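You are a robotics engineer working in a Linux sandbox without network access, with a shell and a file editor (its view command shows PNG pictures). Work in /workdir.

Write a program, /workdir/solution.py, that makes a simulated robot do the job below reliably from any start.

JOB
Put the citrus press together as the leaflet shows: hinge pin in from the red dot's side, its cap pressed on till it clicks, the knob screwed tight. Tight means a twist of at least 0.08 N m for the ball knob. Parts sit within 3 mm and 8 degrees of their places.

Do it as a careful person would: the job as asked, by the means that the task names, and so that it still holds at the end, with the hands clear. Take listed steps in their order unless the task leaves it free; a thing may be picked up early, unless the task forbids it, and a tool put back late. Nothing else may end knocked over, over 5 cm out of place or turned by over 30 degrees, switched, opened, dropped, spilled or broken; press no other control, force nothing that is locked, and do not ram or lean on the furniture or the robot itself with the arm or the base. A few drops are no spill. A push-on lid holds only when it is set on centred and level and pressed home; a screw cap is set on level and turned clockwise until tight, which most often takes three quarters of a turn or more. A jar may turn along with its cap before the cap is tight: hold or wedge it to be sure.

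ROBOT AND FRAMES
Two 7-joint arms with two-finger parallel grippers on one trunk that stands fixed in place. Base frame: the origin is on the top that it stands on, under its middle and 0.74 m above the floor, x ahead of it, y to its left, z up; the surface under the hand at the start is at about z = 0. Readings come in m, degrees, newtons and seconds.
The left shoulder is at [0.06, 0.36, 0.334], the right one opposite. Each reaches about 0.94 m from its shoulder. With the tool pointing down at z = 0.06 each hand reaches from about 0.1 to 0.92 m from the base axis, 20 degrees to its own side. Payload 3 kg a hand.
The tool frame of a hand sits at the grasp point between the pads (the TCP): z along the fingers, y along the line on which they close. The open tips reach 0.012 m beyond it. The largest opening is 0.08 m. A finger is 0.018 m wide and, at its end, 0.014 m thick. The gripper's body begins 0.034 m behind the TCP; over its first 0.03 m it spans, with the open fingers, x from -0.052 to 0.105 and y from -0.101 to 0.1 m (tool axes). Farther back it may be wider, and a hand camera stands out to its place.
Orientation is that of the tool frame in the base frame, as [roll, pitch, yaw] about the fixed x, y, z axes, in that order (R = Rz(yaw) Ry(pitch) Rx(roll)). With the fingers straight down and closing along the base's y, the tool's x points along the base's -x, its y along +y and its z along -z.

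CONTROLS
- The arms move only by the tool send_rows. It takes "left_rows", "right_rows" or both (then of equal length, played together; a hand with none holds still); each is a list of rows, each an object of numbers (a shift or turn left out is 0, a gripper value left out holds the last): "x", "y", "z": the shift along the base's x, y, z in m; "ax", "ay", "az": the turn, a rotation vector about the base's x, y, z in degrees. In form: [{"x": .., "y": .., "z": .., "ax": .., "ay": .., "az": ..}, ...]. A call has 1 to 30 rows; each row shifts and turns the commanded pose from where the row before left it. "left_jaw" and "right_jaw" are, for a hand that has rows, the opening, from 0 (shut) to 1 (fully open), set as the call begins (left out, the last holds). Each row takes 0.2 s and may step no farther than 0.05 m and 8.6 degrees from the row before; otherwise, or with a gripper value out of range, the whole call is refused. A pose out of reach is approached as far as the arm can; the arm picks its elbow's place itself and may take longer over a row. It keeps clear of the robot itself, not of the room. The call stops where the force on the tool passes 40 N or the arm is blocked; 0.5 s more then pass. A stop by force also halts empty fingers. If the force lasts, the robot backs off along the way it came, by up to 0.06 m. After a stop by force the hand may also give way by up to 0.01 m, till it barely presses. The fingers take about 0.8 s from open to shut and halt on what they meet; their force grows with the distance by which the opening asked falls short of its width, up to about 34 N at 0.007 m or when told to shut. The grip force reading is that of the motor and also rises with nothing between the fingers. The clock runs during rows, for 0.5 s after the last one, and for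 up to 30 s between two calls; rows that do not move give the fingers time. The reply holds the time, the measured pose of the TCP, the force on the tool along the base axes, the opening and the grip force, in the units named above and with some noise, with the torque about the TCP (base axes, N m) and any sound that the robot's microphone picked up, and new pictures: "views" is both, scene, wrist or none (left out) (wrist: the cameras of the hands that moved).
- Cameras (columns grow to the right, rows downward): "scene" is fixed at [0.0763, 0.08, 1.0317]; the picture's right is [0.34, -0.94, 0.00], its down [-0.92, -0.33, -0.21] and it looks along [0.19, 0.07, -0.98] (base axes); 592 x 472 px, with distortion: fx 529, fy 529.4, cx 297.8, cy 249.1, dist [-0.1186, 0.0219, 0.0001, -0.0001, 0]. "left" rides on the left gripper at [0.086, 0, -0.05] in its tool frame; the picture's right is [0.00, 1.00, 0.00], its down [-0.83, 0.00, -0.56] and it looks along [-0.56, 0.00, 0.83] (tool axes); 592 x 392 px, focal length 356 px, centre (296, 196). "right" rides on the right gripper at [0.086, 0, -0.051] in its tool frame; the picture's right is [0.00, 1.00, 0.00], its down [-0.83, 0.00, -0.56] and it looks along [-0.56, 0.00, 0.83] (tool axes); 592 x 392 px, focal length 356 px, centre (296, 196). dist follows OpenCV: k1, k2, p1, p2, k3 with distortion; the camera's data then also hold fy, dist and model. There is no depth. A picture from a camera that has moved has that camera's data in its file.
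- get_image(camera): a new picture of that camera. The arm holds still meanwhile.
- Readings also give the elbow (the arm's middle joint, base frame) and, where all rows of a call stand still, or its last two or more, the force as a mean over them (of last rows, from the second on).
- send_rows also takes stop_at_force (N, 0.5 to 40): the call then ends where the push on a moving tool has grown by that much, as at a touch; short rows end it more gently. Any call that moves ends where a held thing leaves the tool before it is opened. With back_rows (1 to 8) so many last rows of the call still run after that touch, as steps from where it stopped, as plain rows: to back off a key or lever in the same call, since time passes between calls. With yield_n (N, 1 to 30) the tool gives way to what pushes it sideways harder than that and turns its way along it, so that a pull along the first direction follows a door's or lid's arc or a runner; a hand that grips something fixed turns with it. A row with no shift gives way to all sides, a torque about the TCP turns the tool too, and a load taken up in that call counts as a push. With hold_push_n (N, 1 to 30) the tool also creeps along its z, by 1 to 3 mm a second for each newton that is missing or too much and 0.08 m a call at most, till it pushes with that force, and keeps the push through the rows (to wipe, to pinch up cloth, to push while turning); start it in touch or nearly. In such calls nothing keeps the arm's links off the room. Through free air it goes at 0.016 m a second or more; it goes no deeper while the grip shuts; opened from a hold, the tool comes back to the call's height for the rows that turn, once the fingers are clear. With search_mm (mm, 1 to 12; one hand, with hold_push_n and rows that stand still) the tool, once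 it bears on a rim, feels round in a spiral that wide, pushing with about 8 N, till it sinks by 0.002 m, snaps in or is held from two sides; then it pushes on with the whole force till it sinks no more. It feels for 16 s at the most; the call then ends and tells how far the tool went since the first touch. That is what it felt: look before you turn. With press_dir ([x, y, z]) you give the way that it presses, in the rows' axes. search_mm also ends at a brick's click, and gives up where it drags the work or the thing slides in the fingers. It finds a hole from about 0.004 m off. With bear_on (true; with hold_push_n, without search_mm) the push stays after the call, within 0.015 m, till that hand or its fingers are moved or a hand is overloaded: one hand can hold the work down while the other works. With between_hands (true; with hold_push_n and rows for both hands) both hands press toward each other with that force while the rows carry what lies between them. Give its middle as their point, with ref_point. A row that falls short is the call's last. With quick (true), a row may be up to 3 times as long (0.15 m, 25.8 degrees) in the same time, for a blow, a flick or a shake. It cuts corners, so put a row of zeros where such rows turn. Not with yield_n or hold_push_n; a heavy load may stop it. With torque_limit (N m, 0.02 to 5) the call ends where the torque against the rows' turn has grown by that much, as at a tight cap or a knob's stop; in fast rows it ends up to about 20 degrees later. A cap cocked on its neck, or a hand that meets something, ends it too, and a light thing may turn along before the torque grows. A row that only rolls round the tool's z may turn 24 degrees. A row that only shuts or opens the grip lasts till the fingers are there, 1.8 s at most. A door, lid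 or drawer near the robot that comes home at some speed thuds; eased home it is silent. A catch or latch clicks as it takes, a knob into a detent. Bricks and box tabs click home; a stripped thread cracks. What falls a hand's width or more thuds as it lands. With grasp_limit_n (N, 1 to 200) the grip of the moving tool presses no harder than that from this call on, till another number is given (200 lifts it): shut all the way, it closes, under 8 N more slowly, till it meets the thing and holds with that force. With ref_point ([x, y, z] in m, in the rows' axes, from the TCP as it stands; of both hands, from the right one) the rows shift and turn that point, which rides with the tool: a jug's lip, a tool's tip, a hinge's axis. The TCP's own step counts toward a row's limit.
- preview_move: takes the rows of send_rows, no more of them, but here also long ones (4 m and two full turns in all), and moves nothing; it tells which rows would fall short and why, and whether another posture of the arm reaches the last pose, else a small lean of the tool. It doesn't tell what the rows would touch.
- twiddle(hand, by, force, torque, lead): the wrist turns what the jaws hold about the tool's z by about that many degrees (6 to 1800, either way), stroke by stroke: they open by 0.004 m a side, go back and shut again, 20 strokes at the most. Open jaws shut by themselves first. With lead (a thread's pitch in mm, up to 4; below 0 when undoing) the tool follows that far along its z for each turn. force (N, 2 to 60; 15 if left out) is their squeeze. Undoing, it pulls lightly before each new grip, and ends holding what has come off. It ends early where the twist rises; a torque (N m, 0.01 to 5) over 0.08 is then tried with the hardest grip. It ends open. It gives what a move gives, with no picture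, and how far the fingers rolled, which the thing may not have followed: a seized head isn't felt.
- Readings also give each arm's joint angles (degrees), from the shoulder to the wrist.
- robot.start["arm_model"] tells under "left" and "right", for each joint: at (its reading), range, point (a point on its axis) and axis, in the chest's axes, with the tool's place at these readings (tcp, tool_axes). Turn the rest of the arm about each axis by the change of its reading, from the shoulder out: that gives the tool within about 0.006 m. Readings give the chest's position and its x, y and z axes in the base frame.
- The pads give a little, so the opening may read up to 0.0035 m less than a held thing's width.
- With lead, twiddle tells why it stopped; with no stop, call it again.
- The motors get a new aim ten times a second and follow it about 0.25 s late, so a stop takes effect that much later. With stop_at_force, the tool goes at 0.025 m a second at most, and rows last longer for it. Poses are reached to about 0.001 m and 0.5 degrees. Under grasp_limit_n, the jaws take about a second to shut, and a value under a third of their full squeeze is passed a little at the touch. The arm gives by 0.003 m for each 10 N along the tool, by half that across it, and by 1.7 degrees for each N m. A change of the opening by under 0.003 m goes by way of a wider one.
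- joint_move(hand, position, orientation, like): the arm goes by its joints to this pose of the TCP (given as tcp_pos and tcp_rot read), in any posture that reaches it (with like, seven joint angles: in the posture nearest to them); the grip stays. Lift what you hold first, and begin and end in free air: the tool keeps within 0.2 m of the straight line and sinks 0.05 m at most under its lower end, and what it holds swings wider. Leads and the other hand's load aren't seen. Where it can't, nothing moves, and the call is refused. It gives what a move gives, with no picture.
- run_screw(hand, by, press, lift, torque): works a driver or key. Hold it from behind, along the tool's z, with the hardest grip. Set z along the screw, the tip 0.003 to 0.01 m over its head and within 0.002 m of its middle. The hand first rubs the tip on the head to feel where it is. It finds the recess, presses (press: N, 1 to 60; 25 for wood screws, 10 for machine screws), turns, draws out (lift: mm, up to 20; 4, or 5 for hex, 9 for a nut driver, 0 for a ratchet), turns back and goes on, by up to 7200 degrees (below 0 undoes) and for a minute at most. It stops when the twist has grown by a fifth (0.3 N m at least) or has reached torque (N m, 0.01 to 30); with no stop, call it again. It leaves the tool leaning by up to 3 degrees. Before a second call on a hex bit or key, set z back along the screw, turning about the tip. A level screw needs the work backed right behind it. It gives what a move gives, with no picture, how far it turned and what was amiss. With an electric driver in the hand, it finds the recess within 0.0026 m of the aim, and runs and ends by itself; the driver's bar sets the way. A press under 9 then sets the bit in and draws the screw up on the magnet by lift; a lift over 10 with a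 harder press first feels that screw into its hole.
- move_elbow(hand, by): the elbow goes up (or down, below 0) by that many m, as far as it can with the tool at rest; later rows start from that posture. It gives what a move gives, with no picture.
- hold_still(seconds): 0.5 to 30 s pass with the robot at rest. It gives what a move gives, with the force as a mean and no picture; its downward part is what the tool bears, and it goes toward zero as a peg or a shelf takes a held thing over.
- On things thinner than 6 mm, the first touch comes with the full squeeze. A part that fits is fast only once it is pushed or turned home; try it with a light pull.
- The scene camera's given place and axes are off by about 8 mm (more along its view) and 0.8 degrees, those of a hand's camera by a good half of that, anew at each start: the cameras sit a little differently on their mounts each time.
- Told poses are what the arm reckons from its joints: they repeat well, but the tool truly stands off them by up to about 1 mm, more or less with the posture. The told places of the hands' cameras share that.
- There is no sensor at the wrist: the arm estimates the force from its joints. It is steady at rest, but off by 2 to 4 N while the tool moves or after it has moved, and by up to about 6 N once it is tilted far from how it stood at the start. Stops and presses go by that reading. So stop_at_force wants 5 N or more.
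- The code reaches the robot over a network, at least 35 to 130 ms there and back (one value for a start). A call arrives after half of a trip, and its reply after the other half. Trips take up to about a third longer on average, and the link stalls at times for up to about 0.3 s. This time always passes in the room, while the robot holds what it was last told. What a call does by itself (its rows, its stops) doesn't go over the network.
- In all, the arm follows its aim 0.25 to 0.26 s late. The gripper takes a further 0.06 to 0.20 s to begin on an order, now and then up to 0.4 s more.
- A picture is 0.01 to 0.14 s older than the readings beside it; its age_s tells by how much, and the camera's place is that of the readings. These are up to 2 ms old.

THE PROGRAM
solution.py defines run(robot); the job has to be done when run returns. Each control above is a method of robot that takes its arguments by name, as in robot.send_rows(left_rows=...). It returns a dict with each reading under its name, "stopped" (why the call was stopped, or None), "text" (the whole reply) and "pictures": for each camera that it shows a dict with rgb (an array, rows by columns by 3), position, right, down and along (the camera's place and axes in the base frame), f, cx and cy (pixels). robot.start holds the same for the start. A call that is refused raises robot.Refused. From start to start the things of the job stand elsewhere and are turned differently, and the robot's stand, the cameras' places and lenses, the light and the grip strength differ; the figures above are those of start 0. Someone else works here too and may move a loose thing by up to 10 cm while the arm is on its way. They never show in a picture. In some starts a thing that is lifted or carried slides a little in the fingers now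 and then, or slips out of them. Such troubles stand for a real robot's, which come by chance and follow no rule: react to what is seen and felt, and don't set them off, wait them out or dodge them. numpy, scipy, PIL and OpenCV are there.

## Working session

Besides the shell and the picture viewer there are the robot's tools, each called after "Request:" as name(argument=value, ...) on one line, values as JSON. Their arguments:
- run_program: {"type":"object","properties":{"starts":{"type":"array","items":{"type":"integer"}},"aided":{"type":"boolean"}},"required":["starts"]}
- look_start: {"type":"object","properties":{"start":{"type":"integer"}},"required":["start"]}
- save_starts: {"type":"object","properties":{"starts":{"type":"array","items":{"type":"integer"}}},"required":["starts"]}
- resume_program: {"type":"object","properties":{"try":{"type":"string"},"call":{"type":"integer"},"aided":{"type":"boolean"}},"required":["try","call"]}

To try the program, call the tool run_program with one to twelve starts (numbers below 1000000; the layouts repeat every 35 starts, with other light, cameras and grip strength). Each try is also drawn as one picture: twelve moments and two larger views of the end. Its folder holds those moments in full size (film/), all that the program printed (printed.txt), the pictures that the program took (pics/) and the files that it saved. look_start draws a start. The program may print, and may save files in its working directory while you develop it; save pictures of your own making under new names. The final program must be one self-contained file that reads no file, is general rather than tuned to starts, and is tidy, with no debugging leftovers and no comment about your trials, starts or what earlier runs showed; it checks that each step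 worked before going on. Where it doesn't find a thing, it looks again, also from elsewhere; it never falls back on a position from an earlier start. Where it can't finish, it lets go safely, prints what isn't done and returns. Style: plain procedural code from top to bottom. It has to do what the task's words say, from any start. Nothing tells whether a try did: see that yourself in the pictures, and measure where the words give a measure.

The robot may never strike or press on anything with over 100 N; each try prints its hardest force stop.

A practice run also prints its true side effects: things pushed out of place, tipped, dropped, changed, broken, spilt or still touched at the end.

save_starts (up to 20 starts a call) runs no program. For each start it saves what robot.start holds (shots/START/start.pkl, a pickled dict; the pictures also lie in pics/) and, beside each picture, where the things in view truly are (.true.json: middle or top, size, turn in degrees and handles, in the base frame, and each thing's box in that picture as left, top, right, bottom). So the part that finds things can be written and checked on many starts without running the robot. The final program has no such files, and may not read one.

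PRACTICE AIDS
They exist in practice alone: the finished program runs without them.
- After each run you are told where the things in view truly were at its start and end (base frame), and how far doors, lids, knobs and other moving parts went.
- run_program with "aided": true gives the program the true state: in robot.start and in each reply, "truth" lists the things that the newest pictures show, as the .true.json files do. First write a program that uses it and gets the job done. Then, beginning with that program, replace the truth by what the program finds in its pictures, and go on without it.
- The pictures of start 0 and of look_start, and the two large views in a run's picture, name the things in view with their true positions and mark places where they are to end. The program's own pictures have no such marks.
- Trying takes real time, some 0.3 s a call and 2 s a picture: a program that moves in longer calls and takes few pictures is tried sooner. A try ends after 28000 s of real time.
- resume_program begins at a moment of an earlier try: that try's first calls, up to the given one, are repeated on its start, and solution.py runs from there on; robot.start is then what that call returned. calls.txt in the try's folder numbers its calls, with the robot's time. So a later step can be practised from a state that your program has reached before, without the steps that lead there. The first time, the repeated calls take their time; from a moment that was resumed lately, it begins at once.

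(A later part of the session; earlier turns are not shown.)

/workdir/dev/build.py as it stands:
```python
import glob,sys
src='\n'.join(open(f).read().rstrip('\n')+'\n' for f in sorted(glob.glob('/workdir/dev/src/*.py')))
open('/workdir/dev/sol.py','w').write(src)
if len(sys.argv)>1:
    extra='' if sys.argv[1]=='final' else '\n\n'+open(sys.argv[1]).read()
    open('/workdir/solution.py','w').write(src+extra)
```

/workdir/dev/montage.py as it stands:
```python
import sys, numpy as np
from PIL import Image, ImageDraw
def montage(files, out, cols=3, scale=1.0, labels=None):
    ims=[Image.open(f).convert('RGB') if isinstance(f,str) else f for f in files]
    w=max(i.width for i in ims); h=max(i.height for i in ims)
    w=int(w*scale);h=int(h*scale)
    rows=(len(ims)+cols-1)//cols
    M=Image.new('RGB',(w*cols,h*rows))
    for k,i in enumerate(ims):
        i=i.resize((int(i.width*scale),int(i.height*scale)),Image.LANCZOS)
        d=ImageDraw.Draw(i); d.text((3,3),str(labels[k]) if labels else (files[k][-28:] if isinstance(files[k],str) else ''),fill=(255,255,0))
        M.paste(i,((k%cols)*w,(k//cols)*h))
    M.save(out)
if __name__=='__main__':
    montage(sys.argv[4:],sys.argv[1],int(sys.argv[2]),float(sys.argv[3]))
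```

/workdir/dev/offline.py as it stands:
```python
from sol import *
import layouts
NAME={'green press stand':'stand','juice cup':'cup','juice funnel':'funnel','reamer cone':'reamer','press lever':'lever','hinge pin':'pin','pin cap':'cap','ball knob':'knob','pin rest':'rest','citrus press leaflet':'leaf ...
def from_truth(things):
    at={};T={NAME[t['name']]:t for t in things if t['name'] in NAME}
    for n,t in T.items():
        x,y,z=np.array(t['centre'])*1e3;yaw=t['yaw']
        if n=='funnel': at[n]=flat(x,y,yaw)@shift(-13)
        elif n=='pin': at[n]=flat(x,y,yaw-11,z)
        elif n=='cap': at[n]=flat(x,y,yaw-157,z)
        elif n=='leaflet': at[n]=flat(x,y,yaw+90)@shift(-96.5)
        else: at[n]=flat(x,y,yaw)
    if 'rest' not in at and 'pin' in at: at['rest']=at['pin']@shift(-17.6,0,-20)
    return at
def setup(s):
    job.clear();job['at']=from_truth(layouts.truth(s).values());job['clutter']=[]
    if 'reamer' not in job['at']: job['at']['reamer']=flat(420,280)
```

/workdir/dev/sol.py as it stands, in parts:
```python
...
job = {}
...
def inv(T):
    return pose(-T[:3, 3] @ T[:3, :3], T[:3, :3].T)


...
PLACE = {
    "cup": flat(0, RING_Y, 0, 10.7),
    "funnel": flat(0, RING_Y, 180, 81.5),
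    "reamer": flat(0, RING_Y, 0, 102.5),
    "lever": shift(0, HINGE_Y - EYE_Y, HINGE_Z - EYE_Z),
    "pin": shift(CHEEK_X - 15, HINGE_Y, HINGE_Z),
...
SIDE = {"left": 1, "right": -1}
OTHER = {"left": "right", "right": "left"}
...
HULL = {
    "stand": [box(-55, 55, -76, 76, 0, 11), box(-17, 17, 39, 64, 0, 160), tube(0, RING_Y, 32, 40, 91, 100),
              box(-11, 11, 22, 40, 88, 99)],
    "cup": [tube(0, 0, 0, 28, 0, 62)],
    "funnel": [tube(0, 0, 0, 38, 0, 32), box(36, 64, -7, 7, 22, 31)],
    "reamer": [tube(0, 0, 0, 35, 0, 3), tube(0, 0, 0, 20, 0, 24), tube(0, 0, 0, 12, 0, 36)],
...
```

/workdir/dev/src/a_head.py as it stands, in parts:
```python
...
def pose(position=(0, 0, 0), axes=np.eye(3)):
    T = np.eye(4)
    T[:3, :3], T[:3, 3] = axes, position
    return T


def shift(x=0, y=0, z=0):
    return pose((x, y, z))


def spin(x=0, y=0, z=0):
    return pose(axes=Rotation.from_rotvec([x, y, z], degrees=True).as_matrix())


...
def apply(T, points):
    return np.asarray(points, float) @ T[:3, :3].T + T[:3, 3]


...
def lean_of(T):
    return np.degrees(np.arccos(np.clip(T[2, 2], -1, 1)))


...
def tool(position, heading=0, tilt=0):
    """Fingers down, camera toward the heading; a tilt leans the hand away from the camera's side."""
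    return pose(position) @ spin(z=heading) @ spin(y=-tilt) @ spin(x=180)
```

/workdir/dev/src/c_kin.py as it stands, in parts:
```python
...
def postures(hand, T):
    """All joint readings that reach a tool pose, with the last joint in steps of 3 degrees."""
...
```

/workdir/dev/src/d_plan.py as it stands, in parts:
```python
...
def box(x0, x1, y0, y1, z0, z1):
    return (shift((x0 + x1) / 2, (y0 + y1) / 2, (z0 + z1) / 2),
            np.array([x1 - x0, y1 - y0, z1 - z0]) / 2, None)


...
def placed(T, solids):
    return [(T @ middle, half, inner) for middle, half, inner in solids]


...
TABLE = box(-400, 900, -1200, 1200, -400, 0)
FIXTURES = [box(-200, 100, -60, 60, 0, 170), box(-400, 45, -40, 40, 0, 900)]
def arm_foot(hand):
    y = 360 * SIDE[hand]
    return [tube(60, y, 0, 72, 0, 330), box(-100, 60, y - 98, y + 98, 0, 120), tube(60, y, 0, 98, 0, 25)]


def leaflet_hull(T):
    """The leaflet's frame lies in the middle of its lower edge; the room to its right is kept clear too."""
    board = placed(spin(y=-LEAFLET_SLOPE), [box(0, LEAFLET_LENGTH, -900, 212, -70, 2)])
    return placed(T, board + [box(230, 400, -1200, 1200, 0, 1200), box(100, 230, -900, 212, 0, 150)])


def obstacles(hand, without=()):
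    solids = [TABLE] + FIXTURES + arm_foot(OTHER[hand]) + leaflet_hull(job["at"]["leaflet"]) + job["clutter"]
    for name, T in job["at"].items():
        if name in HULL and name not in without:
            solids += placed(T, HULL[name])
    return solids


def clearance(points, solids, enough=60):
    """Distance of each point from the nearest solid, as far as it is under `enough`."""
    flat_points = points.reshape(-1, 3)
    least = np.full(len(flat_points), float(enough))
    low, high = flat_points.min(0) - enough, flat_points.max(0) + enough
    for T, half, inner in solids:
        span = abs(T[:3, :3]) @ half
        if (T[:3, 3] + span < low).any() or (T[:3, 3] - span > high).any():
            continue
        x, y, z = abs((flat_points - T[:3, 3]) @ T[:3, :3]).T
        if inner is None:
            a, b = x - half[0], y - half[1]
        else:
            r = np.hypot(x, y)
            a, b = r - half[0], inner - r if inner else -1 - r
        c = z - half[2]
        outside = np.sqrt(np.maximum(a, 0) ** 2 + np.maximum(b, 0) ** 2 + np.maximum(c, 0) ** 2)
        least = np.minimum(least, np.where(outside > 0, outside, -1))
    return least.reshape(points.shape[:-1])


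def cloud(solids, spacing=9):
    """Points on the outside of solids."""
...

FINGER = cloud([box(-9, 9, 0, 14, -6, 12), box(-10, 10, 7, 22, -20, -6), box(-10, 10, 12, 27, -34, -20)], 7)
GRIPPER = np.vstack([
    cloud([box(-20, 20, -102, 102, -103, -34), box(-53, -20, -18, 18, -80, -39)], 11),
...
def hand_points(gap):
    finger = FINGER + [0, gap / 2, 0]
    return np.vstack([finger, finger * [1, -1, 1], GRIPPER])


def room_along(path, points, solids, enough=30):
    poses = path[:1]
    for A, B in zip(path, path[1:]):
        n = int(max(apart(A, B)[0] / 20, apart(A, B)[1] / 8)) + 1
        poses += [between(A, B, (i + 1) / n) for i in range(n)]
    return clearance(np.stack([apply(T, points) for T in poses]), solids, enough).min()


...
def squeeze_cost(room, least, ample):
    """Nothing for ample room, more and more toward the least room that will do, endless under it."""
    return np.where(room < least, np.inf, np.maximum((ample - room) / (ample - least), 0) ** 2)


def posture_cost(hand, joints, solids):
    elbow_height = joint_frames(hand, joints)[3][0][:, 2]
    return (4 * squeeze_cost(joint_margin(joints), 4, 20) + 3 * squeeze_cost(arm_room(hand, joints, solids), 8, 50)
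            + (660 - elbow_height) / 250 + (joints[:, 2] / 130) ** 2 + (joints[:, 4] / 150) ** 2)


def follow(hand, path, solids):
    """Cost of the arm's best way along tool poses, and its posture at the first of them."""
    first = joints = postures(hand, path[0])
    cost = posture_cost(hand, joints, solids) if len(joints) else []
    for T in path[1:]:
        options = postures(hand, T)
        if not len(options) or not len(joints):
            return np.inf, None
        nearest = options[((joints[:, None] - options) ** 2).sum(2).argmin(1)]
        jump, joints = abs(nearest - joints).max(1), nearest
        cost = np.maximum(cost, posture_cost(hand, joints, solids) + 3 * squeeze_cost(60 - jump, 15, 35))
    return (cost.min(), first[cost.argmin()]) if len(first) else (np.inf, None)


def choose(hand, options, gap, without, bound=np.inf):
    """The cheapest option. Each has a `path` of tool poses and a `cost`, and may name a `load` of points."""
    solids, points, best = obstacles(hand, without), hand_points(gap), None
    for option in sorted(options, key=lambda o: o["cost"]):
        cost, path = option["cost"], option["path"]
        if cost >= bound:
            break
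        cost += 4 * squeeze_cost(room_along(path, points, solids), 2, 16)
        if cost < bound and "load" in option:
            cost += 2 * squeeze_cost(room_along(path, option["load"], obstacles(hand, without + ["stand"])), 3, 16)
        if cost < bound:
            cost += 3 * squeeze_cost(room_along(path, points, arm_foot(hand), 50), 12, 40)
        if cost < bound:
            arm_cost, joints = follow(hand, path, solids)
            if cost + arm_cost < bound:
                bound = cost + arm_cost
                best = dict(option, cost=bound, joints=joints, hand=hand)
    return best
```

View /workdir/dev/m1.png

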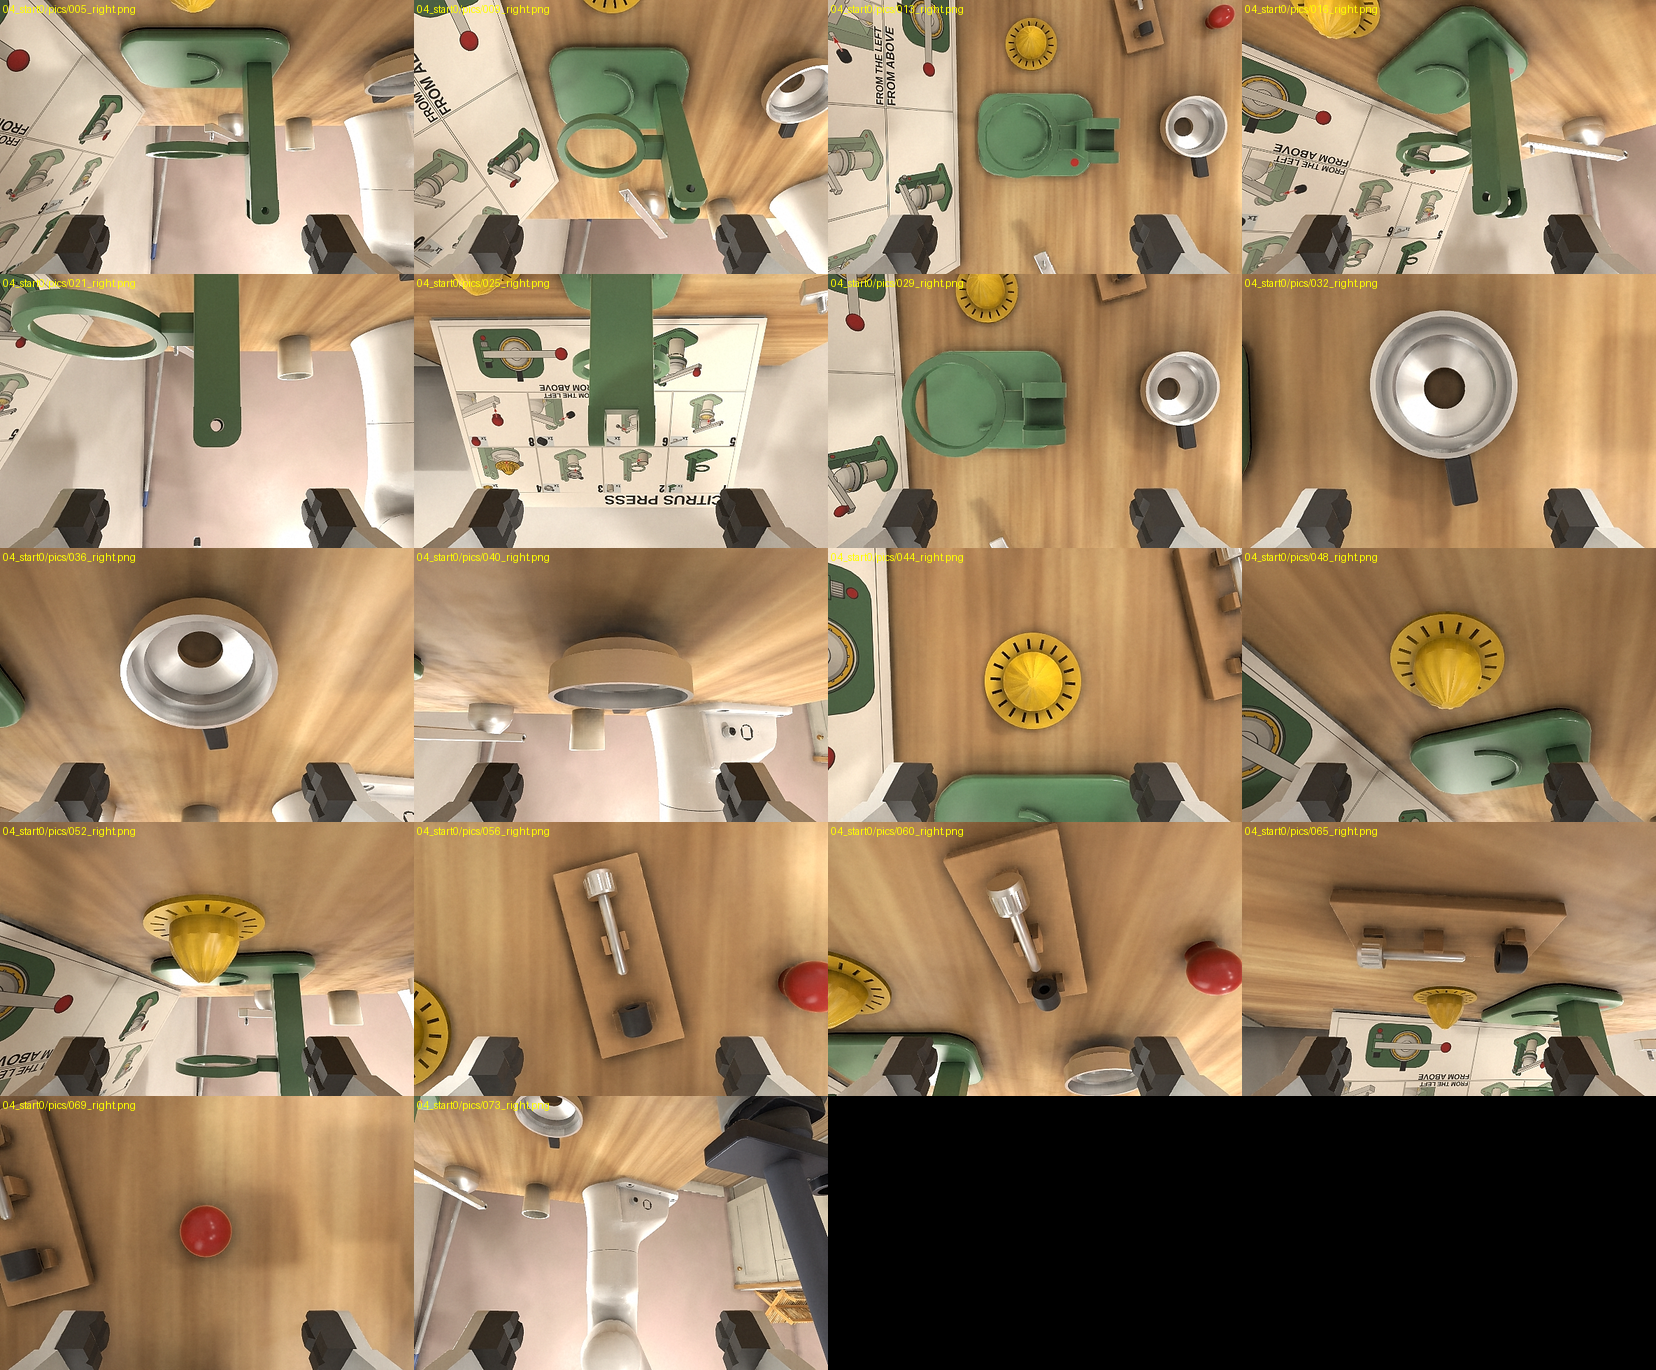

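```bash
cd /workdir/dev && cat > t_cup.py <<'E'
from offline import *
import time
def best_of(opts,gap,without):
    best=None
    for hand in SIDE:
        b=choose(hand,opts,gap,without,best['cost'] if best else np.inf)
        best=b or best
    return best
def fmt(b): return '%s %-16s %4.1f'%(b['hand'][0],b['tag'],b['cost']) if b else ' '*23
for s in layouts.STARTS:
    setup(s);t0=time.time();S=job['at']['stand'];H=S@PLACE['cup']
    A=[]
    for tilt,d,z in((60,8,33),(65,7,33)):
        G=tool((-d,0,z),0,tilt)
        for az in range(-100,101,10):
            for en in(-40,-20,0,20,40):
                if abs(az+en)>95: continue
                at=lambda r,z:H@spin(z=90+az+en)@shift(-r,0,z)@spin(z=-en)@G
                A.append(dict(cost=abs(en)/100,tag=(tilt,az,en),path=[at(72,80),at(72,8),at(30,7),at(0,1)]))
    a=best_of(A,66,['cup'])
    P=[]
    for tilt in(30,40,50):
        for az in range(-35,36,7):
            for hd in(0,):
                at=lambda r,z:H@spin(z=90+az)@tool((-r,0,z),hd,tilt)
                P.append(dict(cost=abs(az)/60,tag=(tilt,az,hd),path=[at(84,80),at(84,20),at(38,20)]))
    p=best_of(P,24,['cup'])
    P=[]
    for tilt in(35,45,55):
        for az in range(-35,36,35):
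            for hd in(-75,-60,-45,-30,30,45,60,75):
              for gap in (70,):
                sg=np.sign(hd)
                at=lambda r,z:H@spin(z=90+az)@tool((-r,0,z),hd,tilt)@shift(0,-sg*gap/2,0)
                P.append(dict(cost=abs(az)/60,tag=(tilt,az,hd),path=[at(80,80),at(80,20),at(34,20)]))
    q=best_of(P,70,['cup'])
    print('%2d'%s,fmt(a),'|',fmt(p),'|',fmt(q),'%.1fs'%(time.time()-t0),flush=True)
E
python3 t_cup.py
```

```text
 0                         |                         |                         3.5s
 1 l (60, 50, -20)     3.0 | r (30, -7, 0)       3.5 | l (55, 35, 30)      3.3 5.9s
 2 l (60, -70, 0)      2.7 | l (30, -21, 0)      4.5 | l (55, -35, -60)    3.2 5.7s
 3 l (60, -70, 0)      2.8 | l (30, -14, 0)      3.1 | l (35, 0, -45)      3.2 3.5s
 4 l (60, -70, 0)      2.8 | l (30, -35, 0)      4.7 | l (55, -35, -75)    3.8 7.2s
 5 l (60, -30, 0)      2.7 | l (40, -7, 0)       3.0 | l (45, 0, -60)      2.8 4.8s
 6 l (60, 80, 0)       4.3 |                         |                         3.2s
 7 l (60, 60, 0)       2.9 | r (30, 0, 0)        3.4 | l (55, 35, 45)      3.4 5.9s
 8 l (60, 70, 0)       3.0 | l (30, 35, 0)       3.6 | l (35, 35, 30)      3.5 5.1s
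 9 l (60, 60, 0)       2.9 | l (30, 35, 0)       3.7 | r (35, 0, -30)      3.4 4.5s
10 l (60, 30, 20)      3.1 | l (30, 0, 0)        2.9 | l (35, 0, 30)       2.9 5.3s
11 l (60, -70, 0)      2.8 | l (30, 0, 0)        2.8 | l (55, 0, -60)      2.8 4.1s
12 l (60, -50, 0)      2.7 | r (30, 0, 0)        3.2 | l (45, -35, -60)    3.7 4.4s
14 l (60, 70, 0)       2.8 |                         | l (45, 35, 60)      4.6 3.5s
15                         |                         |                         2.8s
16 l (60, 70, 0)       3.0 | l (30, 21, 0)       3.4 | l (35, 35, -30)     4.2 4.7s
17 l (60, 50, 0)       2.8 | r (30, -7, 0)       3.4 | l (45, 0, 60)       2.9 4.4s
18 l (60, -20, 20)     3.2 | l (30, -14, 0)      3.3 | l (55, 0, -30)      2.8 3.4s
19 l (60, 70, 0)       2.8 | r (30, 7, 0)        3.7 | l (55, 35, 45)      3.2 5.8s
20 l (60, 60, 0)       2.9 | r (30, 0, 0)        3.3 | r (35, 0, -30)      3.5 4.2s
21 l (60, -40, 0)      2.9 | l (30, -7, 0)       3.1 | l (35, 0, 30)       3.1 3.1s
22 l (60, 70, 0)       2.9 | r (30, 35, 0)       4.2 | r (35, 35, -30)     4.4 4.0s
23 l (60, -70, 0)      3.2 |                         |                         3.0s
24 l (60, -40, 0)      3.2 | l (30, -7, 0)       3.3 | r (55, 0, 30)       2.9 4.8s
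25 l (60, -10, 0)      2.9 | l (30, 0, 0)        2.9 | l (35, 0, 30)       2.9 5.5s
26 l (60, 70, 20)      3.1 | r (30, 0, 0)        3.3 | r (35, 0, 30)       4.1 3.8s
27 l (60, 70, 20)      3.5 | r (30, 35, 0)       4.3 | r (45, 35, 30)      4.6 4.8s
28 l (60, -30, 0)      2.9 | l (30, 0, 0)        2.9 | l (45, 0, 45)       3.0 3.7s
29 l (60, -70, 0)      3.0 |                         |                         3.6s
30 l (60, -70, -20)    3.3 |                         |                         2.9s
31 l (60, 40, 0)       2.9 | r (30, -7, 0)       3.4 | l (55, 0, 60)       2.8 4.2s
32                         |                         |                         3.2s
33 r (60, 40, 0)       4.0 | r (30, 35, 0)       4.2 | r (35, 35, 30)      5.3 5.2s
34 l (60, -30, 0)      2.9 | l (30, -7, 0)       3.1 | l (55, 0, -45)      2.9 3.9s
```

```bash
cd /workdir/dev && cat > t_cup2.py <<'E'
from offline import *
for s in (0,15,32,29,30):
    setup(s);S=job['at']['stand'];H=S@PLACE['cup'];print(s,'ring to leaflet',np.round(apply(inv(job['at']['leaflet']),H[:3,3]),0),{n:np.round(apply(inv(H),T[:3,3])[:2]).tolist() for n,T in job['at'].items()})
    G=tool((-8,0,33),0,60)
    for az,en in((-90,0),(-80,0),(-70,0),(-70,-20),(70,20),(70,0),(80,0),(90,0)):
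        at=lambda r,z:H@spin(z=90+az+en)@shift(-r,0,z)@spin(z=-en)@G
        path=[at(72,80),at(72,8),at(30,7),at(0,1)];pts=hand_points(66)
        d={n:room_along(path,pts,placed(T,HULL[n])) for n,T in job['at'].items() if n in HULL and n!='cup'}
        d['leaf']=room_along(path,pts,leaflet_hull(job['at']['leaflet']))
        print('  ',az,en,{n:round(v) for n,v in d.items() if v<16},[round(float(follow(h,path,obstacles(h))[0]),1) for h in SIDE])
E
python3 t_cup2.py
```

```text
0 ring to leaflet [-89.  31.  11.] {'stand': [0.0, 16.0], 'cup': [267.0, 210.0], 'funnel': [-11.0, 215.0], 'reamer': [-121.0, 9.0], 'lever': [226.0, 62.0], 'pin': [-185.0, 142.0], 'cap': [-135.0, 155.0], 'knob': [-152.0, 252.0], 'leaflet': [-30.0, -90.0], 'rest': [-168.0, 147.0]}
   -90 0 {'stand': 0, 'reamer': -1, 'leaf': 10} [0.7, 1.1]
   -80 0 {'stand': 2, 'reamer': -1, 'leaf': -1} [0.8, 1.1]
   -70 0 {'stand': 5, 'reamer': 12, 'leaf': -1} [1.5, 1.5]
   -70 -20 {'stand': 5, 'reamer': 1, 'leaf': 0} [0.8, 1.0]
   70 20 {'stand': 5, 'lever': -1, 'leaf': -1} [0.7, inf]
   70 0 {'stand': 5, 'lever': -1, 'leaf': -1} [0.9, inf]
   80 0 {'stand': 2, 'lever': -1, 'leaf': -1} [0.8, inf]
   90 0 {'stand': -1, 'lever': -1, 'leaf': 8} [1.4, inf]
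15 ring to leaflet [-111.   -5.   11.] {'stand': [0.0, 16.0], 'cup': [31.0, 267.0], 'funnel': [249.0, 15.0], 'reamer': [-267.0, 87.0], 'lever': [114.0, 72.0], 'pin': [-166.0, -4.0], 'cap': [-117.0, -23.0], 'knob': [-66.0, 237.0], 'leaflet': [18.0, -109.0], 'rest': [-149.0, -10.0]}
   -90 0 {'stand': -1, 'pin': 3, 'cap': -1, 'rest': 15} [0.6, 1.3]
   -80 0 {'stand': 2, 'pin': 3, 'cap': -1, 'rest': 15} [0.7, 1.1]
   -70 0 {'stand': 5, 'pin': 15, 'cap': -1, 'rest': 15, 'leaf': 10} [0.7, 1.0]
   -70 -20 {'stand': 5, 'pin': 3, 'cap': -1, 'rest': 15} [0.7, 1.0]
   70 20 {'stand': 5, 'funnel': 6, 'lever': -1, 'leaf': 8} [0.7, inf]
   70 0 {'stand': 5, 'lever': 0, 'leaf': -1} [1.7, inf]
   80 0 {'stand': 2, 'funnel': 6, 'lever': -1, 'leaf': 5} [0.6, inf]
   90 0 {'stand': 0, 'funnel': 7, 'lever': -1} [0.7, inf]
32 ring to leaflet [-105.   15.   11.] {'stand': [0.0, 16.0], 'cup': [223.0, 177.0], 'funnel': [165.0, 29.0], 'reamer': [-155.0, -30.0], 'lever': [78.0, 234.0], 'pin': [-201.0, 84.0], 'cap': [-149.0, 78.0], 'knob': [-104.0, 162.0], 'leaflet': [-4.0, -106.0], 'rest': [-184.0, 82.0]}
   -90 0 {'stand': -1, 'reamer': 1} [0.6, 1.3]
   -80 0 {'stand': 2, 'reamer': -1} [0.6, 1.1]
   -70 0 {'stand': 5, 'reamer': -1, 'leaf': 4} [0.7, 1.1]
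   -70 -20 {'stand': 5, 'reamer': -1, 'leaf': 15} [0.6, 1.0]
   70 20 {'stand': 5, 'funnel': -1, 'leaf': 5} [0.8, inf]
   70 0 {'stand': 5, 'funnel': -1, 'leaf': -1} [1.6, inf]
   80 0 {'stand': 2, 'funnel': -1, 'leaf': 1} [0.6, inf]
   90 0 {'stand': -1, 'funnel': -1, 'leaf': 16} [0.8, inf]
29 ring to leaflet [-124.  -50.   11.] {'stand': [-0.0, 16.0], 'cup': [263.0, 75.0], 'funnel': [252.0, -53.0], 'reamer': [-85.0, 202.0], 'lever': [150.0, 45.0], 'pin': [-161.0, 34.0], 'cap': [-110.0, 25.0], 'knob': [-177.0, 131.0], 'leaflet': [50.0, -123.0], 'rest': [-143.0, 31.0]}
   -90 0 {'stand': 0, 'pin': 9, 'cap': -1, 'rest': 16} [0.6, 1.2]
   -80 0 {'stand': 2, 'cap': 16, 'rest': 16} [0.6, 1.0]
   -70 0 {'stand': 5, 'leaf': 12} [0.7, 1.1]
   -70 -20 {'stand': 5} [0.6, 1.1]
   70 20 {'stand': 5, 'lever': -1} [0.8, inf]
   70 0 {'stand': 5, 'funnel': 8, 'lever': -1, 'leaf': 12} [0.7, inf]
   80 0 {'stand': 2, 'lever': -1} [0.9, inf]
   90 0 {'stand': -1, 'lever': -1} [3.0, inf]
30 ring to leaflet [-114. -109.   11.] {'stand': [0.0, 16.0], 'cup': [302.0, 118.0], 'funnel': [254.0, 20.0], 'reamer': [-183.0, -16.0], 'lever': [150.0, 95.0], 'pin': [-91.0, 173.0], 'cap': [-39.0, 170.0], 'knob': [28.0, 131.0], 'leaflet': [105.0, -117.0], 'rest': [-73.0, 173.0]}
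   -90 0 {'stand': -1, 'reamer': 6} [0.7, 1.1]
   -80 0 {'stand': 2, 'reamer': 6, 'leaf': 14} [0.7, 1.1]
   -70 0 {'stand': 5, 'leaf': -1} [1.0, 1.0]
   -70 -20 {'stand': 5, 'reamer': 6} [0.7, 1.0]
   70 20 {'stand': 5, 'funnel': 7, 'lever': -1} [0.6, inf]
   70 0 {'stand': 5, 'lever': -1, 'leaf': 6} [0.6, inf]
   80 0 {'stand': 2, 'funnel': 6, 'lever': -1} [0.8, inf]
   90 0 {'stand': -1, 'funnel': 13, 'lever': -1} [1.3, inf]
```

```bash
cd /workdir && python3 - <<'E'
from PIL import Image
import sys; sys.path.insert(0,'dev')
from montage import montage
P='runs/004_start0/pics/%s_right.png'
ims=[Image.open(P%'056').crop((170,10,420,350)).resize((500,680),Image.BICUBIC),Image.open(P%'060').crop((150,0,400,340)).resize((500,680),Image.BICUBIC),Image.open(P%'065').crop((120,70,480,210)).resize((900,350),Image.BICUBIC)]
M=Image.new('RGB',(1900,680));x=0
for i in ims: M.paste(i,(x,0));x+=i.width
M.paste(Image.open(P%'029').crop((260,130,360,250)).resize((275,330),Image.BICUBIC),(1000,350))
M.paste(Image.open(P%'025').crop((240,160,360,260)).resize((396,330),Image.BICUBIC),(1300,350))
M.save('dev/m1.png')
E
cat runs/007_start0/calls.txt | sed -n 1,6p | cut -c1-400; cat runs/004_start0/pics/056_right.json
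```

```text
1 3.2 s send_rows
2 6.6 s joint_move
3 8.0 s send_rows
4 9.5 s send_rows
5 10.9 s send_rows
6 12.3 s send_rows
{"position": [0.2904, -0.0606, 0.1503], "right": [-1.0, -0.0034, -0.0038], "down": [-0.0035, 0.9994, 0.0348], "along": [0.0037, 0.0348, -0.9994], "f": 356.1, "cx": 296.0, "cy": 196.0, "age_s": 0.024}
```

View /workdir/dev/m1.png

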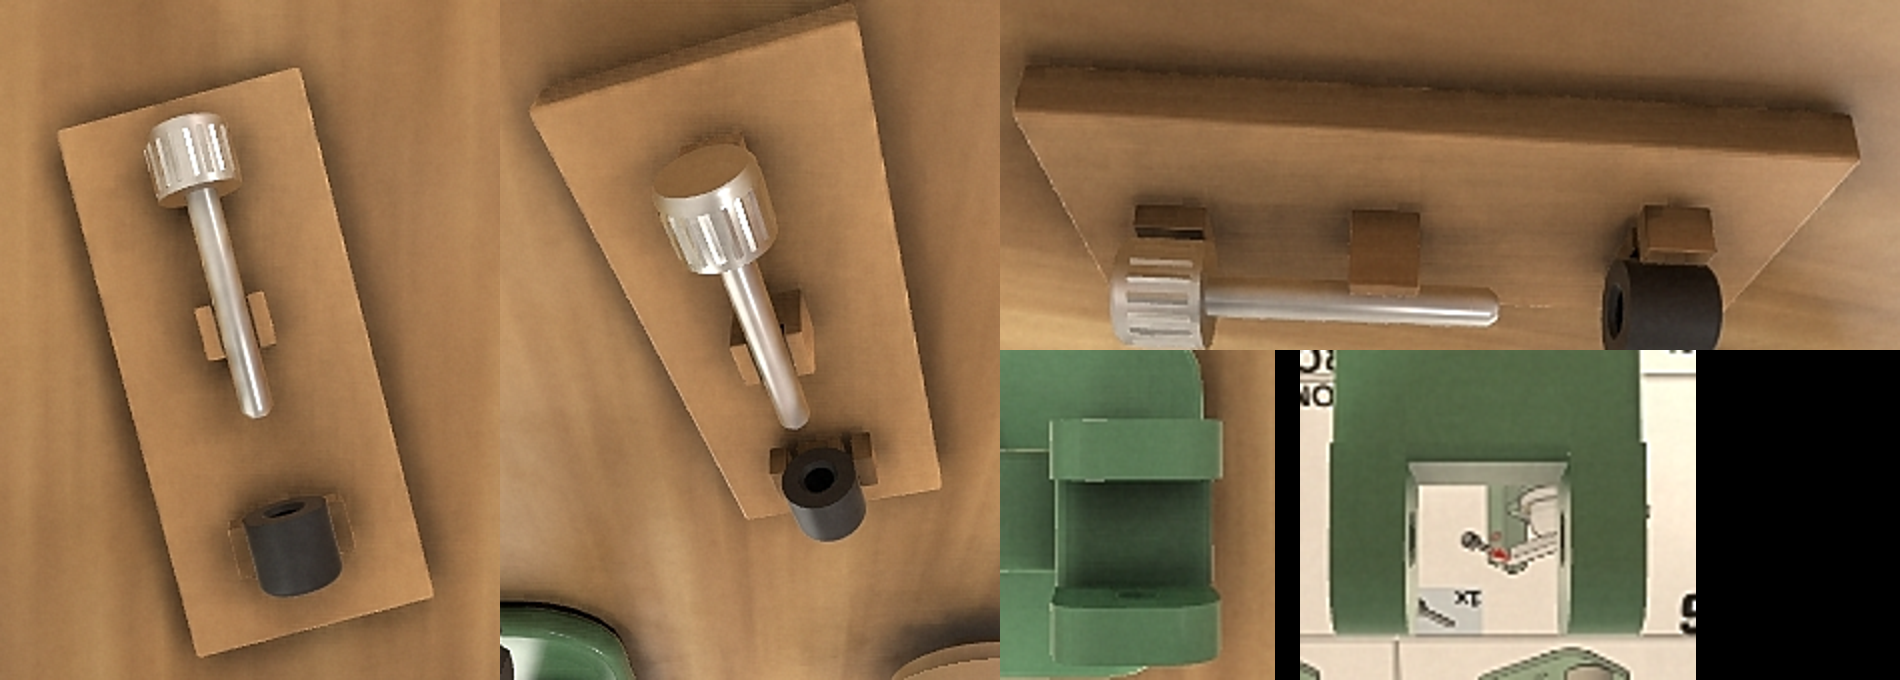

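```bash
cd /workdir/dev && python3 - <<'E'
import re
s=open('src/d_plan.py').read()
a=s.index('FINGER = cloud(');b=s.index('GRIPPER = np')
s=s[:a]+'''FINGER = cloud([box(-9, 9, 0, 14, -6, 12), box(-9, 9, 6, 17, -13, -6), box(-9, 9, 9, 21, -21, -13),
                box(-10, 10, 11, 26, -34, -23)], 7)
'''+s[b:]
a=s.index('def obstacles');b=s.index('def clearance')
s=s[:a]+'''def obstacles(without=()):
    solids = [TABLE] + FIXTURES + leaflet_hull(job["at"]["leaflet"]) + job["clutter"]
    for name, T in job["at"].items():
        if name in HULL and name not in without:
            solids += placed(T, HULL[name])
    return solids


'''+s[b:]
a=s.index('def choose')
s=s[:a]+'''def choose(hand, options, gap, without, bound=np.inf):
    """The cheapest option. Each has a `path` of tool poses and a `cost`, and may name a `load` of points."""
    solids, points, best = obstacles(without) + arm_foot(OTHER[hand]), hand_points(gap), None
    for option in options:
        if "hand_cost" not in option and option["cost"] < bound:
            option["hand_cost"] = 4 * squeeze_cost(room_along(option["path"], points, obstacles(without)), 2, 16)
            if "load" in option and option["hand_cost"] < np.inf:
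                room = room_along(option["path"], option["load"], obstacles(without + job["mounted"])[1:])
                option["hand_cost"] += 2 * squeeze_cost(room, 3, 16)
    for option in sorted(options, key=lambda o: o["cost"] + o.get("hand_cost", np.inf)):
        cost = option["cost"] + option.get("hand_cost", np.inf)
        if cost + 0.3 >= bound:
            break
        cost += 3 * squeeze_cost(room_along(option["path"], points, arm_foot("left") + arm_foot("right"), 50), 12, 40)
        if cost < bound:
            arm_cost, joints = follow(hand, option["path"], solids, bound - cost)
            if cost + arm_cost < bound:
                bound = cost + arm_cost
                best = dict(option, cost=bound, joints=joints, hand=hand)
    return best
'''
a=s.index('def follow');b=s.index('def choose')
s=s[:a]+'''def follow(hand, path, solids, bound=np.inf):
    """Cost of the arm's best way along tool poses, and its posture at the first of them."""
    first = joints = postures(hand, path[0])[::2]
    cost = posture_cost(hand, joints, solids) if len(joints) else np.zeros(0)
    for T in path[1:]:
        options, good = postures(hand, T), cost < bound
        if not len(options) or not good.any():
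            return np.inf, None
        first, joints, cost = first[good], joints[good], cost[good]
        nearest = options[((joints[:, None] - options) ** 2).sum(2).argmin(1)]
        jump, joints = abs(nearest - joints).max(1), nearest
        cost = np.maximum(cost, posture_cost(hand, joints, solids) + 3 * squeeze_cost(60 - jump, 15, 35))
    return (cost.min(), first[cost.argmin()]) if len(first) else (np.inf, None)


'''+s[b:]
open('src/d_plan.py','w').write(s)
E
cat > src/e_grasps.py <<'E'

# ---------------------------------------------------------------- how each part is taken and put

CAMERA = pose((86, 0, -50.3), np.column_stack([(0, 1, 0), (-0.827, 0, -0.562), (-0.562, 0, 0.827)]))
CAMERA[:3, :3] = Rotation.from_matrix(CAMERA[:3, :3]).as_matrix()
ROUND = ("cup", "reamer", "knob")
MIDDLE = {"stand": (0, 0, 70), "cup": (0, 0, 35), "funnel": (10, 0, 22), "reamer": (0, 0, 10), "lever": (0, 0, 45),
          "pin": (0, 0, 0), "cap": (0, 0, 0), "knob": (0, 0, 15)}
# The width that the fingers take hold of, and their opening before and after.
WIDTH = {"cup": 55, "funnel": 14, "reamer": 39, "lever": 15.6, "pin": 16, "cap": 15.6, "knob": 27}
OPENING = {"cup": 74, "funnel": 34, "reamer": 58, "lever": 36, "pin": 34, "cap": 34, "knob": 46}
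# The way by which a part leaves its place, in the stand's frame, and how far it goes till it is free.
WAY_OUT = {"cup": (0, 0, 7), "funnel": (0, 0, 19), "reamer": (0, 0, 11), "lever": (0, 0, 17.5),
           "pin": (42, 0, 0), "cap": (-9, 0, 0), "knob": (0, 0, 13)}


def grasps(name, to_mount=True):
    """Tool poses in the part's frame, with what each is worth less than the best."""
    if name == "cup" and to_mount:
        return [(tool((-9, 0, 34), 0, 60), 0), (tool((-8, 0, 36), 0, 66), 0.3)]
    where = {"cup": (0, 0, 52), "funnel": (53, 0, 29), "reamer": (0, 0, 24), "lever": (0, 14, 50),
             "pin": (25.5, 0, 7), "cap": (-3, 0, 8), "knob": (0, 0, 18)}[name]
    heading = {"funnel": 180, "lever": 90, "pin": 180}.get(name, 0)
    liked = {"lever": 15, "pin": 15, "cap": 15}.get(name, 0)
    found = []
    for tilt in (0, 15, 30, 45):
        sag = 8.5 * np.cos(np.radians(tilt)) + 5.5 * np.sin(np.radians(tilt)) - 8.5
        found.append((shift(z=sag) @ tool(where, heading, tilt), abs(tilt - liked) / 40))
    return found


def raised(T, by):
    return shift(z=by) @ T


def looking_at(T, point, distance, lowest):
    """A tool pose turned like T whose camera has the point in the middle, with the whole hand above `lowest`."""
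    T, camera = pose(axes=T[:3, :3]), pose(axes=T[:3, :3]) @ CAMERA
    T[:3, 3] = point - camera[:3, 3] - distance * camera[:3, 2]
    return raised(T, max(0, lowest - apply(T, hand_points(0))[:, 2].min()))


def ways_to_take(name, T, grasp):
    """Paths to a part that stands on the table: a look, a pose over it and the grasp."""
    options = []
    for turn in range(0, 360, 15) if name in ROUND else [0]:
        G = T @ spin(z=turn) @ grasp
        look = looking_at(G, apply(T, MIDDLE[name]), 210 if name == "lever" else 160, 80)
        options.append(dict(cost=0, grasp=G, path=[look, raised(G, 55), G]))
    return options


def ways_to_mount(name, grasp):
    """Paths that bring a held part to its place. `turn` is what its own symmetry leaves free."""
    S, options = job["at"]["stand"], []
    out = np.array(WAY_OUT[name], float)
    if name == "cup":
        turns = [(spin(z=90 + side), entry) for side in range(-90, 91, 10) for entry in (-20, 0, 20)
                 if abs(side + entry) <= 90]
    elif name in ROUND:
        turns = [(spin(z=turn), 0) for turn in range(0, 360, 15)]
    elif name in ("pin", "cap"):
        turns = [(spin(x=roll), roll) for roll in (0, -15, 15, -30, 30)]
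    else:
        turns = [(np.eye(4), 0)]
    for turn, slant in turns:
        goal = PLACE[name] @ turn
        if name == "cup":
            back = (goal @ spin(z=slant))[:3, 0]
            way = [shift(*-72 * back + (0, 0, 75)), shift(*-72 * back + out), shift(*out), shift(z=1)]
        elif name in ("pin", "cap"):
            way = [shift(*out + np.sign(out) * 12 + (0, 0, 55)), shift(*out + np.sign(out) * 12),
                   shift(*np.sign(out) * 4)]
        else:
            way = [shift(z=max(55, 185 - goal[2, 3])), shift(*out), shift(z=2)]
        path = [S @ step @ goal @ grasp for step in way]
        path.insert(0, raised(path[0], 100) if name == "cup" else raised(path[0], 20))
        options.append(dict(cost=abs(slant) / 50, turn=turn, slant=slant, path=path,
                            load=apply(inv(grasp), cloud(HULL[name]))))
    return options


def plan_transfer(name, sources, goals_for, to_mount, without=()):
    """The best hand and grasp with a way to take the part at one of the sources and a way to put it."""
    best, bound, without = None, np.inf, [name, *without]
    for grasp, cost in grasps(name, to_mount):
        takes = [dict(way, source=T) for T in sources for way in ways_to_take(name, T, grasp)]
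        puts = goals_for(grasp)
        for hand in SIDE:
            take = choose(hand, takes, OPENING[name], without, bound - cost)
            put = take and choose(hand, puts, WIDTH[name] + 8, without + ["funnel"] * (name == "reamer" and to_mount),
                                  bound - cost - take["cost"])
            if put:
                bound = cost + take["cost"] + put["cost"]
                best = dict(hand=hand, grasp=grasp, take=take, put=put, cost=bound)
    return best
E
python3 build.py; cat >> offline.py <<'E'
    job['mounted']=['stand']
def tilt_of(G): return round(180-lean_of(G))
E
cat > t_all.py <<'E'
from offline import *
import time,sys
for s in [int(a) for a in sys.argv[1:]] or layouts.STARTS:
    setup(s);out=[];t0=time.time()
    for n in PLACE:
        p=plan_transfer(n,[job['at'][n]],lambda g:ways_to_mount(n,g),True)
        out.append('%s %s'%(n[:3],'%s%2d %3.1f+%3.1f'%(p['hand'][0],tilt_of(p['grasp']),p['take']['cost'],p['put']['cost']) if p else '-----------'))
        job['at'][n]=job['at']['stand']@PLACE[n];job['mounted'].append(n)
    print('%2d'%s,'|'.join(out),'%.0fs'%(time.time()-t0),flush=True)
E
python3 t_all.py
```

```text
 0 cup -----------|fun r30 1.0+1.9|rea r 0 0.7+0.3|lev l30 0.6+1.9|pin l 0 1.7+3.4|cap l 0 1.7+2.8|kno l 0 2.4+0.5 2s
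 1 cup -----------|fun l15 1.1+6.0|rea r 0 1.0+0.4|lev r15 1.3+1.5|pin l 0 1.6+2.7|cap r 0 1.3+3.3|kno r30 4.2+0.8 2s
 2 cup -----------|fun l15 0.8+3.5|rea r30 1.4+1.2|lev l 0 3.6+6.2|pin r15 2.1+4.7|cap l 0 4.3+3.0|kno l45 6.0+1.4 2s
 3 cup -----------|fun l15 2.3+3.9|rea r15 1.1+0.5|lev -----------|pin r 0 2.5+4.4|cap r 0 1.4+3.4|kno r 0 2.9+1.0 3s
 4 cup -----------|fun l45 0.5+1.4|rea r45 2.3+1.2|lev l30 0.5+5.0|pin -----------|cap l 0 4.5+2.9|kno l45 2.9+0.9 4s
 5 cup -----------|fun r 0 0.5+3.5|rea r15 0.8+0.5|lev r15 1.4+1.7|pin -----------|cap r 0 1.3+4.4|kno r 0 3.0+0.5 2s
 6 cup -----------|fun r 0 5.2+2.9|rea r 0 0.7+0.6|lev r 0 0.7+2.2|pin l 0 1.7+3.1|cap r 0 1.2+2.9|kno r30 3.3+1.4 2s
 7 cup -----------|fun l30 0.3+3.3|rea l 0 0.6+0.5|lev r15 0.8+1.7|pin l 0 1.7+2.6|cap r 0 1.6+3.0|kno r30 6.0+0.8 2s
 8 cup -----------|fun r 0 1.1+2.6|rea r15 1.2+0.3|lev -----------|pin l 0 1.7+2.8|cap r 0 1.8+3.0|kno r 0 2.3+1.2 2s
 9 cup -----------|fun l30 1.0+2.2|rea r 0 0.8+0.3|lev -----------|pin -----------|cap r 0 3.8+3.2|kno r15 3.0+0.7 4s
10 cup -----------|fun r 0 1.3+2.5|rea r15 1.0+0.2|lev r 0 1.7+1.6|pin l15 2.0+4.3|cap -----------|kno r 0 2.3+0.4 3s
11 cup -----------|fun r15 2.5+3.2|rea r30 0.8+0.3|lev r 0 0.8+1.7|pin r 0 1.7+3.1|cap r 0 1.3+3.5|kno l 0 2.3+0.5 3s
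12 cup -----------|fun l 0 2.0+3.6|rea r 0 0.8+0.7|lev r15 0.7+1.7|pin -----------|cap l 0 1.7+3.0|kno r 0 2.3+0.6 3s
14 cup -----------|fun r 0 1.4+2.8|rea r 0 0.8+0.3|lev r15 1.0+1.4|pin l 0 1.7+2.8|cap r 0 1.2+3.1|kno r15 2.9+0.6 3s
15 cup -----------|fun l 0 1.5+2.4|rea l 0 0.7+0.1|lev -----------|pin r 0 1.6+2.8|cap -----------|kno l30 2.8+0.8 2s
16 cup -----------|fun r 0 0.9+2.6|rea r 0 0.6+0.2|lev r15 1.9+1.5|pin l 0 1.7+2.8|cap r 0 1.9+3.0|kno ----------- 2s
17 cup -----------|fun r30 1.1+2.2|rea l 0 0.8+0.2|lev -----------|pin l 0 1.6+2.9|cap r 0 1.3+3.2|kno r 0 2.4+0.5 3s
18 cup -----------|fun r 0 1.0+2.7|rea l 0 0.8+0.1|lev r15 0.6+1.6|pin l 0 1.6+2.6|cap -----------|kno r 0 2.4+0.8 3s
19 cup -----------|fun l30 1.3+3.3|rea r15 1.0+0.8|lev l30 0.7+5.1|pin l 0 2.2+2.6|cap l 0 2.7+2.9|kno r 0 2.6+1.0 3s
20 cup -----------|fun l30 2.0+2.6|rea r 0 0.9+0.3|lev -----------|pin l 0 1.8+2.6|cap r 0 1.3+3.1|kno r 0 2.3+0.5 3s
21 cup -----------|fun l 0 4.1+2.7|rea l 0 0.8+0.1|lev r15 0.9+2.2|pin l 0 1.6+2.6|cap r 0 1.3+3.0|kno r30 3.8+0.7 3s
22 cup -----------|fun l30 1.8+1.9|rea r15 1.2+0.8|lev l15 0.2+4.9|pin l 0 1.6+2.7|cap l 0 1.4+2.7|kno r 0 2.6+1.1 5s
23 cup -----------|fun l15 1.0+2.6|rea -----------|lev r 0 0.6+1.6|pin r 0 2.1+3.0|cap r 0 1.2+3.6|kno r 0 3.7+0.6 2s
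24 cup -----------|fun l30 0.9+1.9|rea r 0 0.7+0.3|lev r30 2.0+2.1|pin l 0 1.6+2.7|cap -----------|kno r45 3.4+0.8 4s
25 cup -----------|fun l 0 1.2+4.4|rea r 0 0.7+0.4|lev r15 0.7+1.8|pin l 0 1.8+2.6|cap -----------|kno r45 4.6+1.1 3s
26 cup -----------|fun l30 0.3+2.4|rea r 0 0.7+0.3|lev r15 1.2+1.5|pin l 0 1.6+2.7|cap r 0 3.1+3.2|kno ----------- 2s
27 cup -----------|fun l45 0.6+1.4|rea l45 1.9+3.3|lev l 0 0.4+5.7|pin -----------|cap -----------|kno r15 2.9+1.3 4s
28 cup -----------|fun l 0 0.3+3.9|rea l 0 0.6+0.3|lev r15 0.9+1.9|pin -----------|cap -----------|kno r 0 2.3+0.5 2s
29 cup -----------|fun l15 1.7+2.5|rea r45 1.8+0.5|lev r15 0.8+1.4|pin r 0 1.8+2.7|cap -----------|kno l 0 2.6+1.0 5s
30 cup -----------|fun l30 0.3+1.6|rea r 0 0.7+0.3|lev r15 0.8+1.5|pin r 0 1.7+2.8|cap -----------|kno r15 3.0+0.8 3s
31 cup -----------|fun r 0 1.1+2.6|rea l 0 0.6+0.3|lev -----------|pin l 0 3.8+2.7|cap -----------|kno r 0 2.6+0.6 1s
32 cup -----------|fun r 0 2.1+3.0|rea l 0 0.7+0.2|lev -----------|pin r 0 2.9+2.8|cap r 0 1.2+3.3|kno r 0 2.8+0.7 4s
33 cup -----------|fun l15 1.6+3.8|rea r30 4.6+0.8|lev -----------|pin r 0 1.8+3.8|cap l 0 4.7+2.9|kno r 0 2.6+1.4 5s
34 cup -----------|fun l45 1.1+2.7|rea r 0 1.4+0.4|lev l15 3.2+1.9|pin r 0 2.2+3.3|cap r 0 2.0+3.2|kno l 0 2.3+0.7 2s
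```

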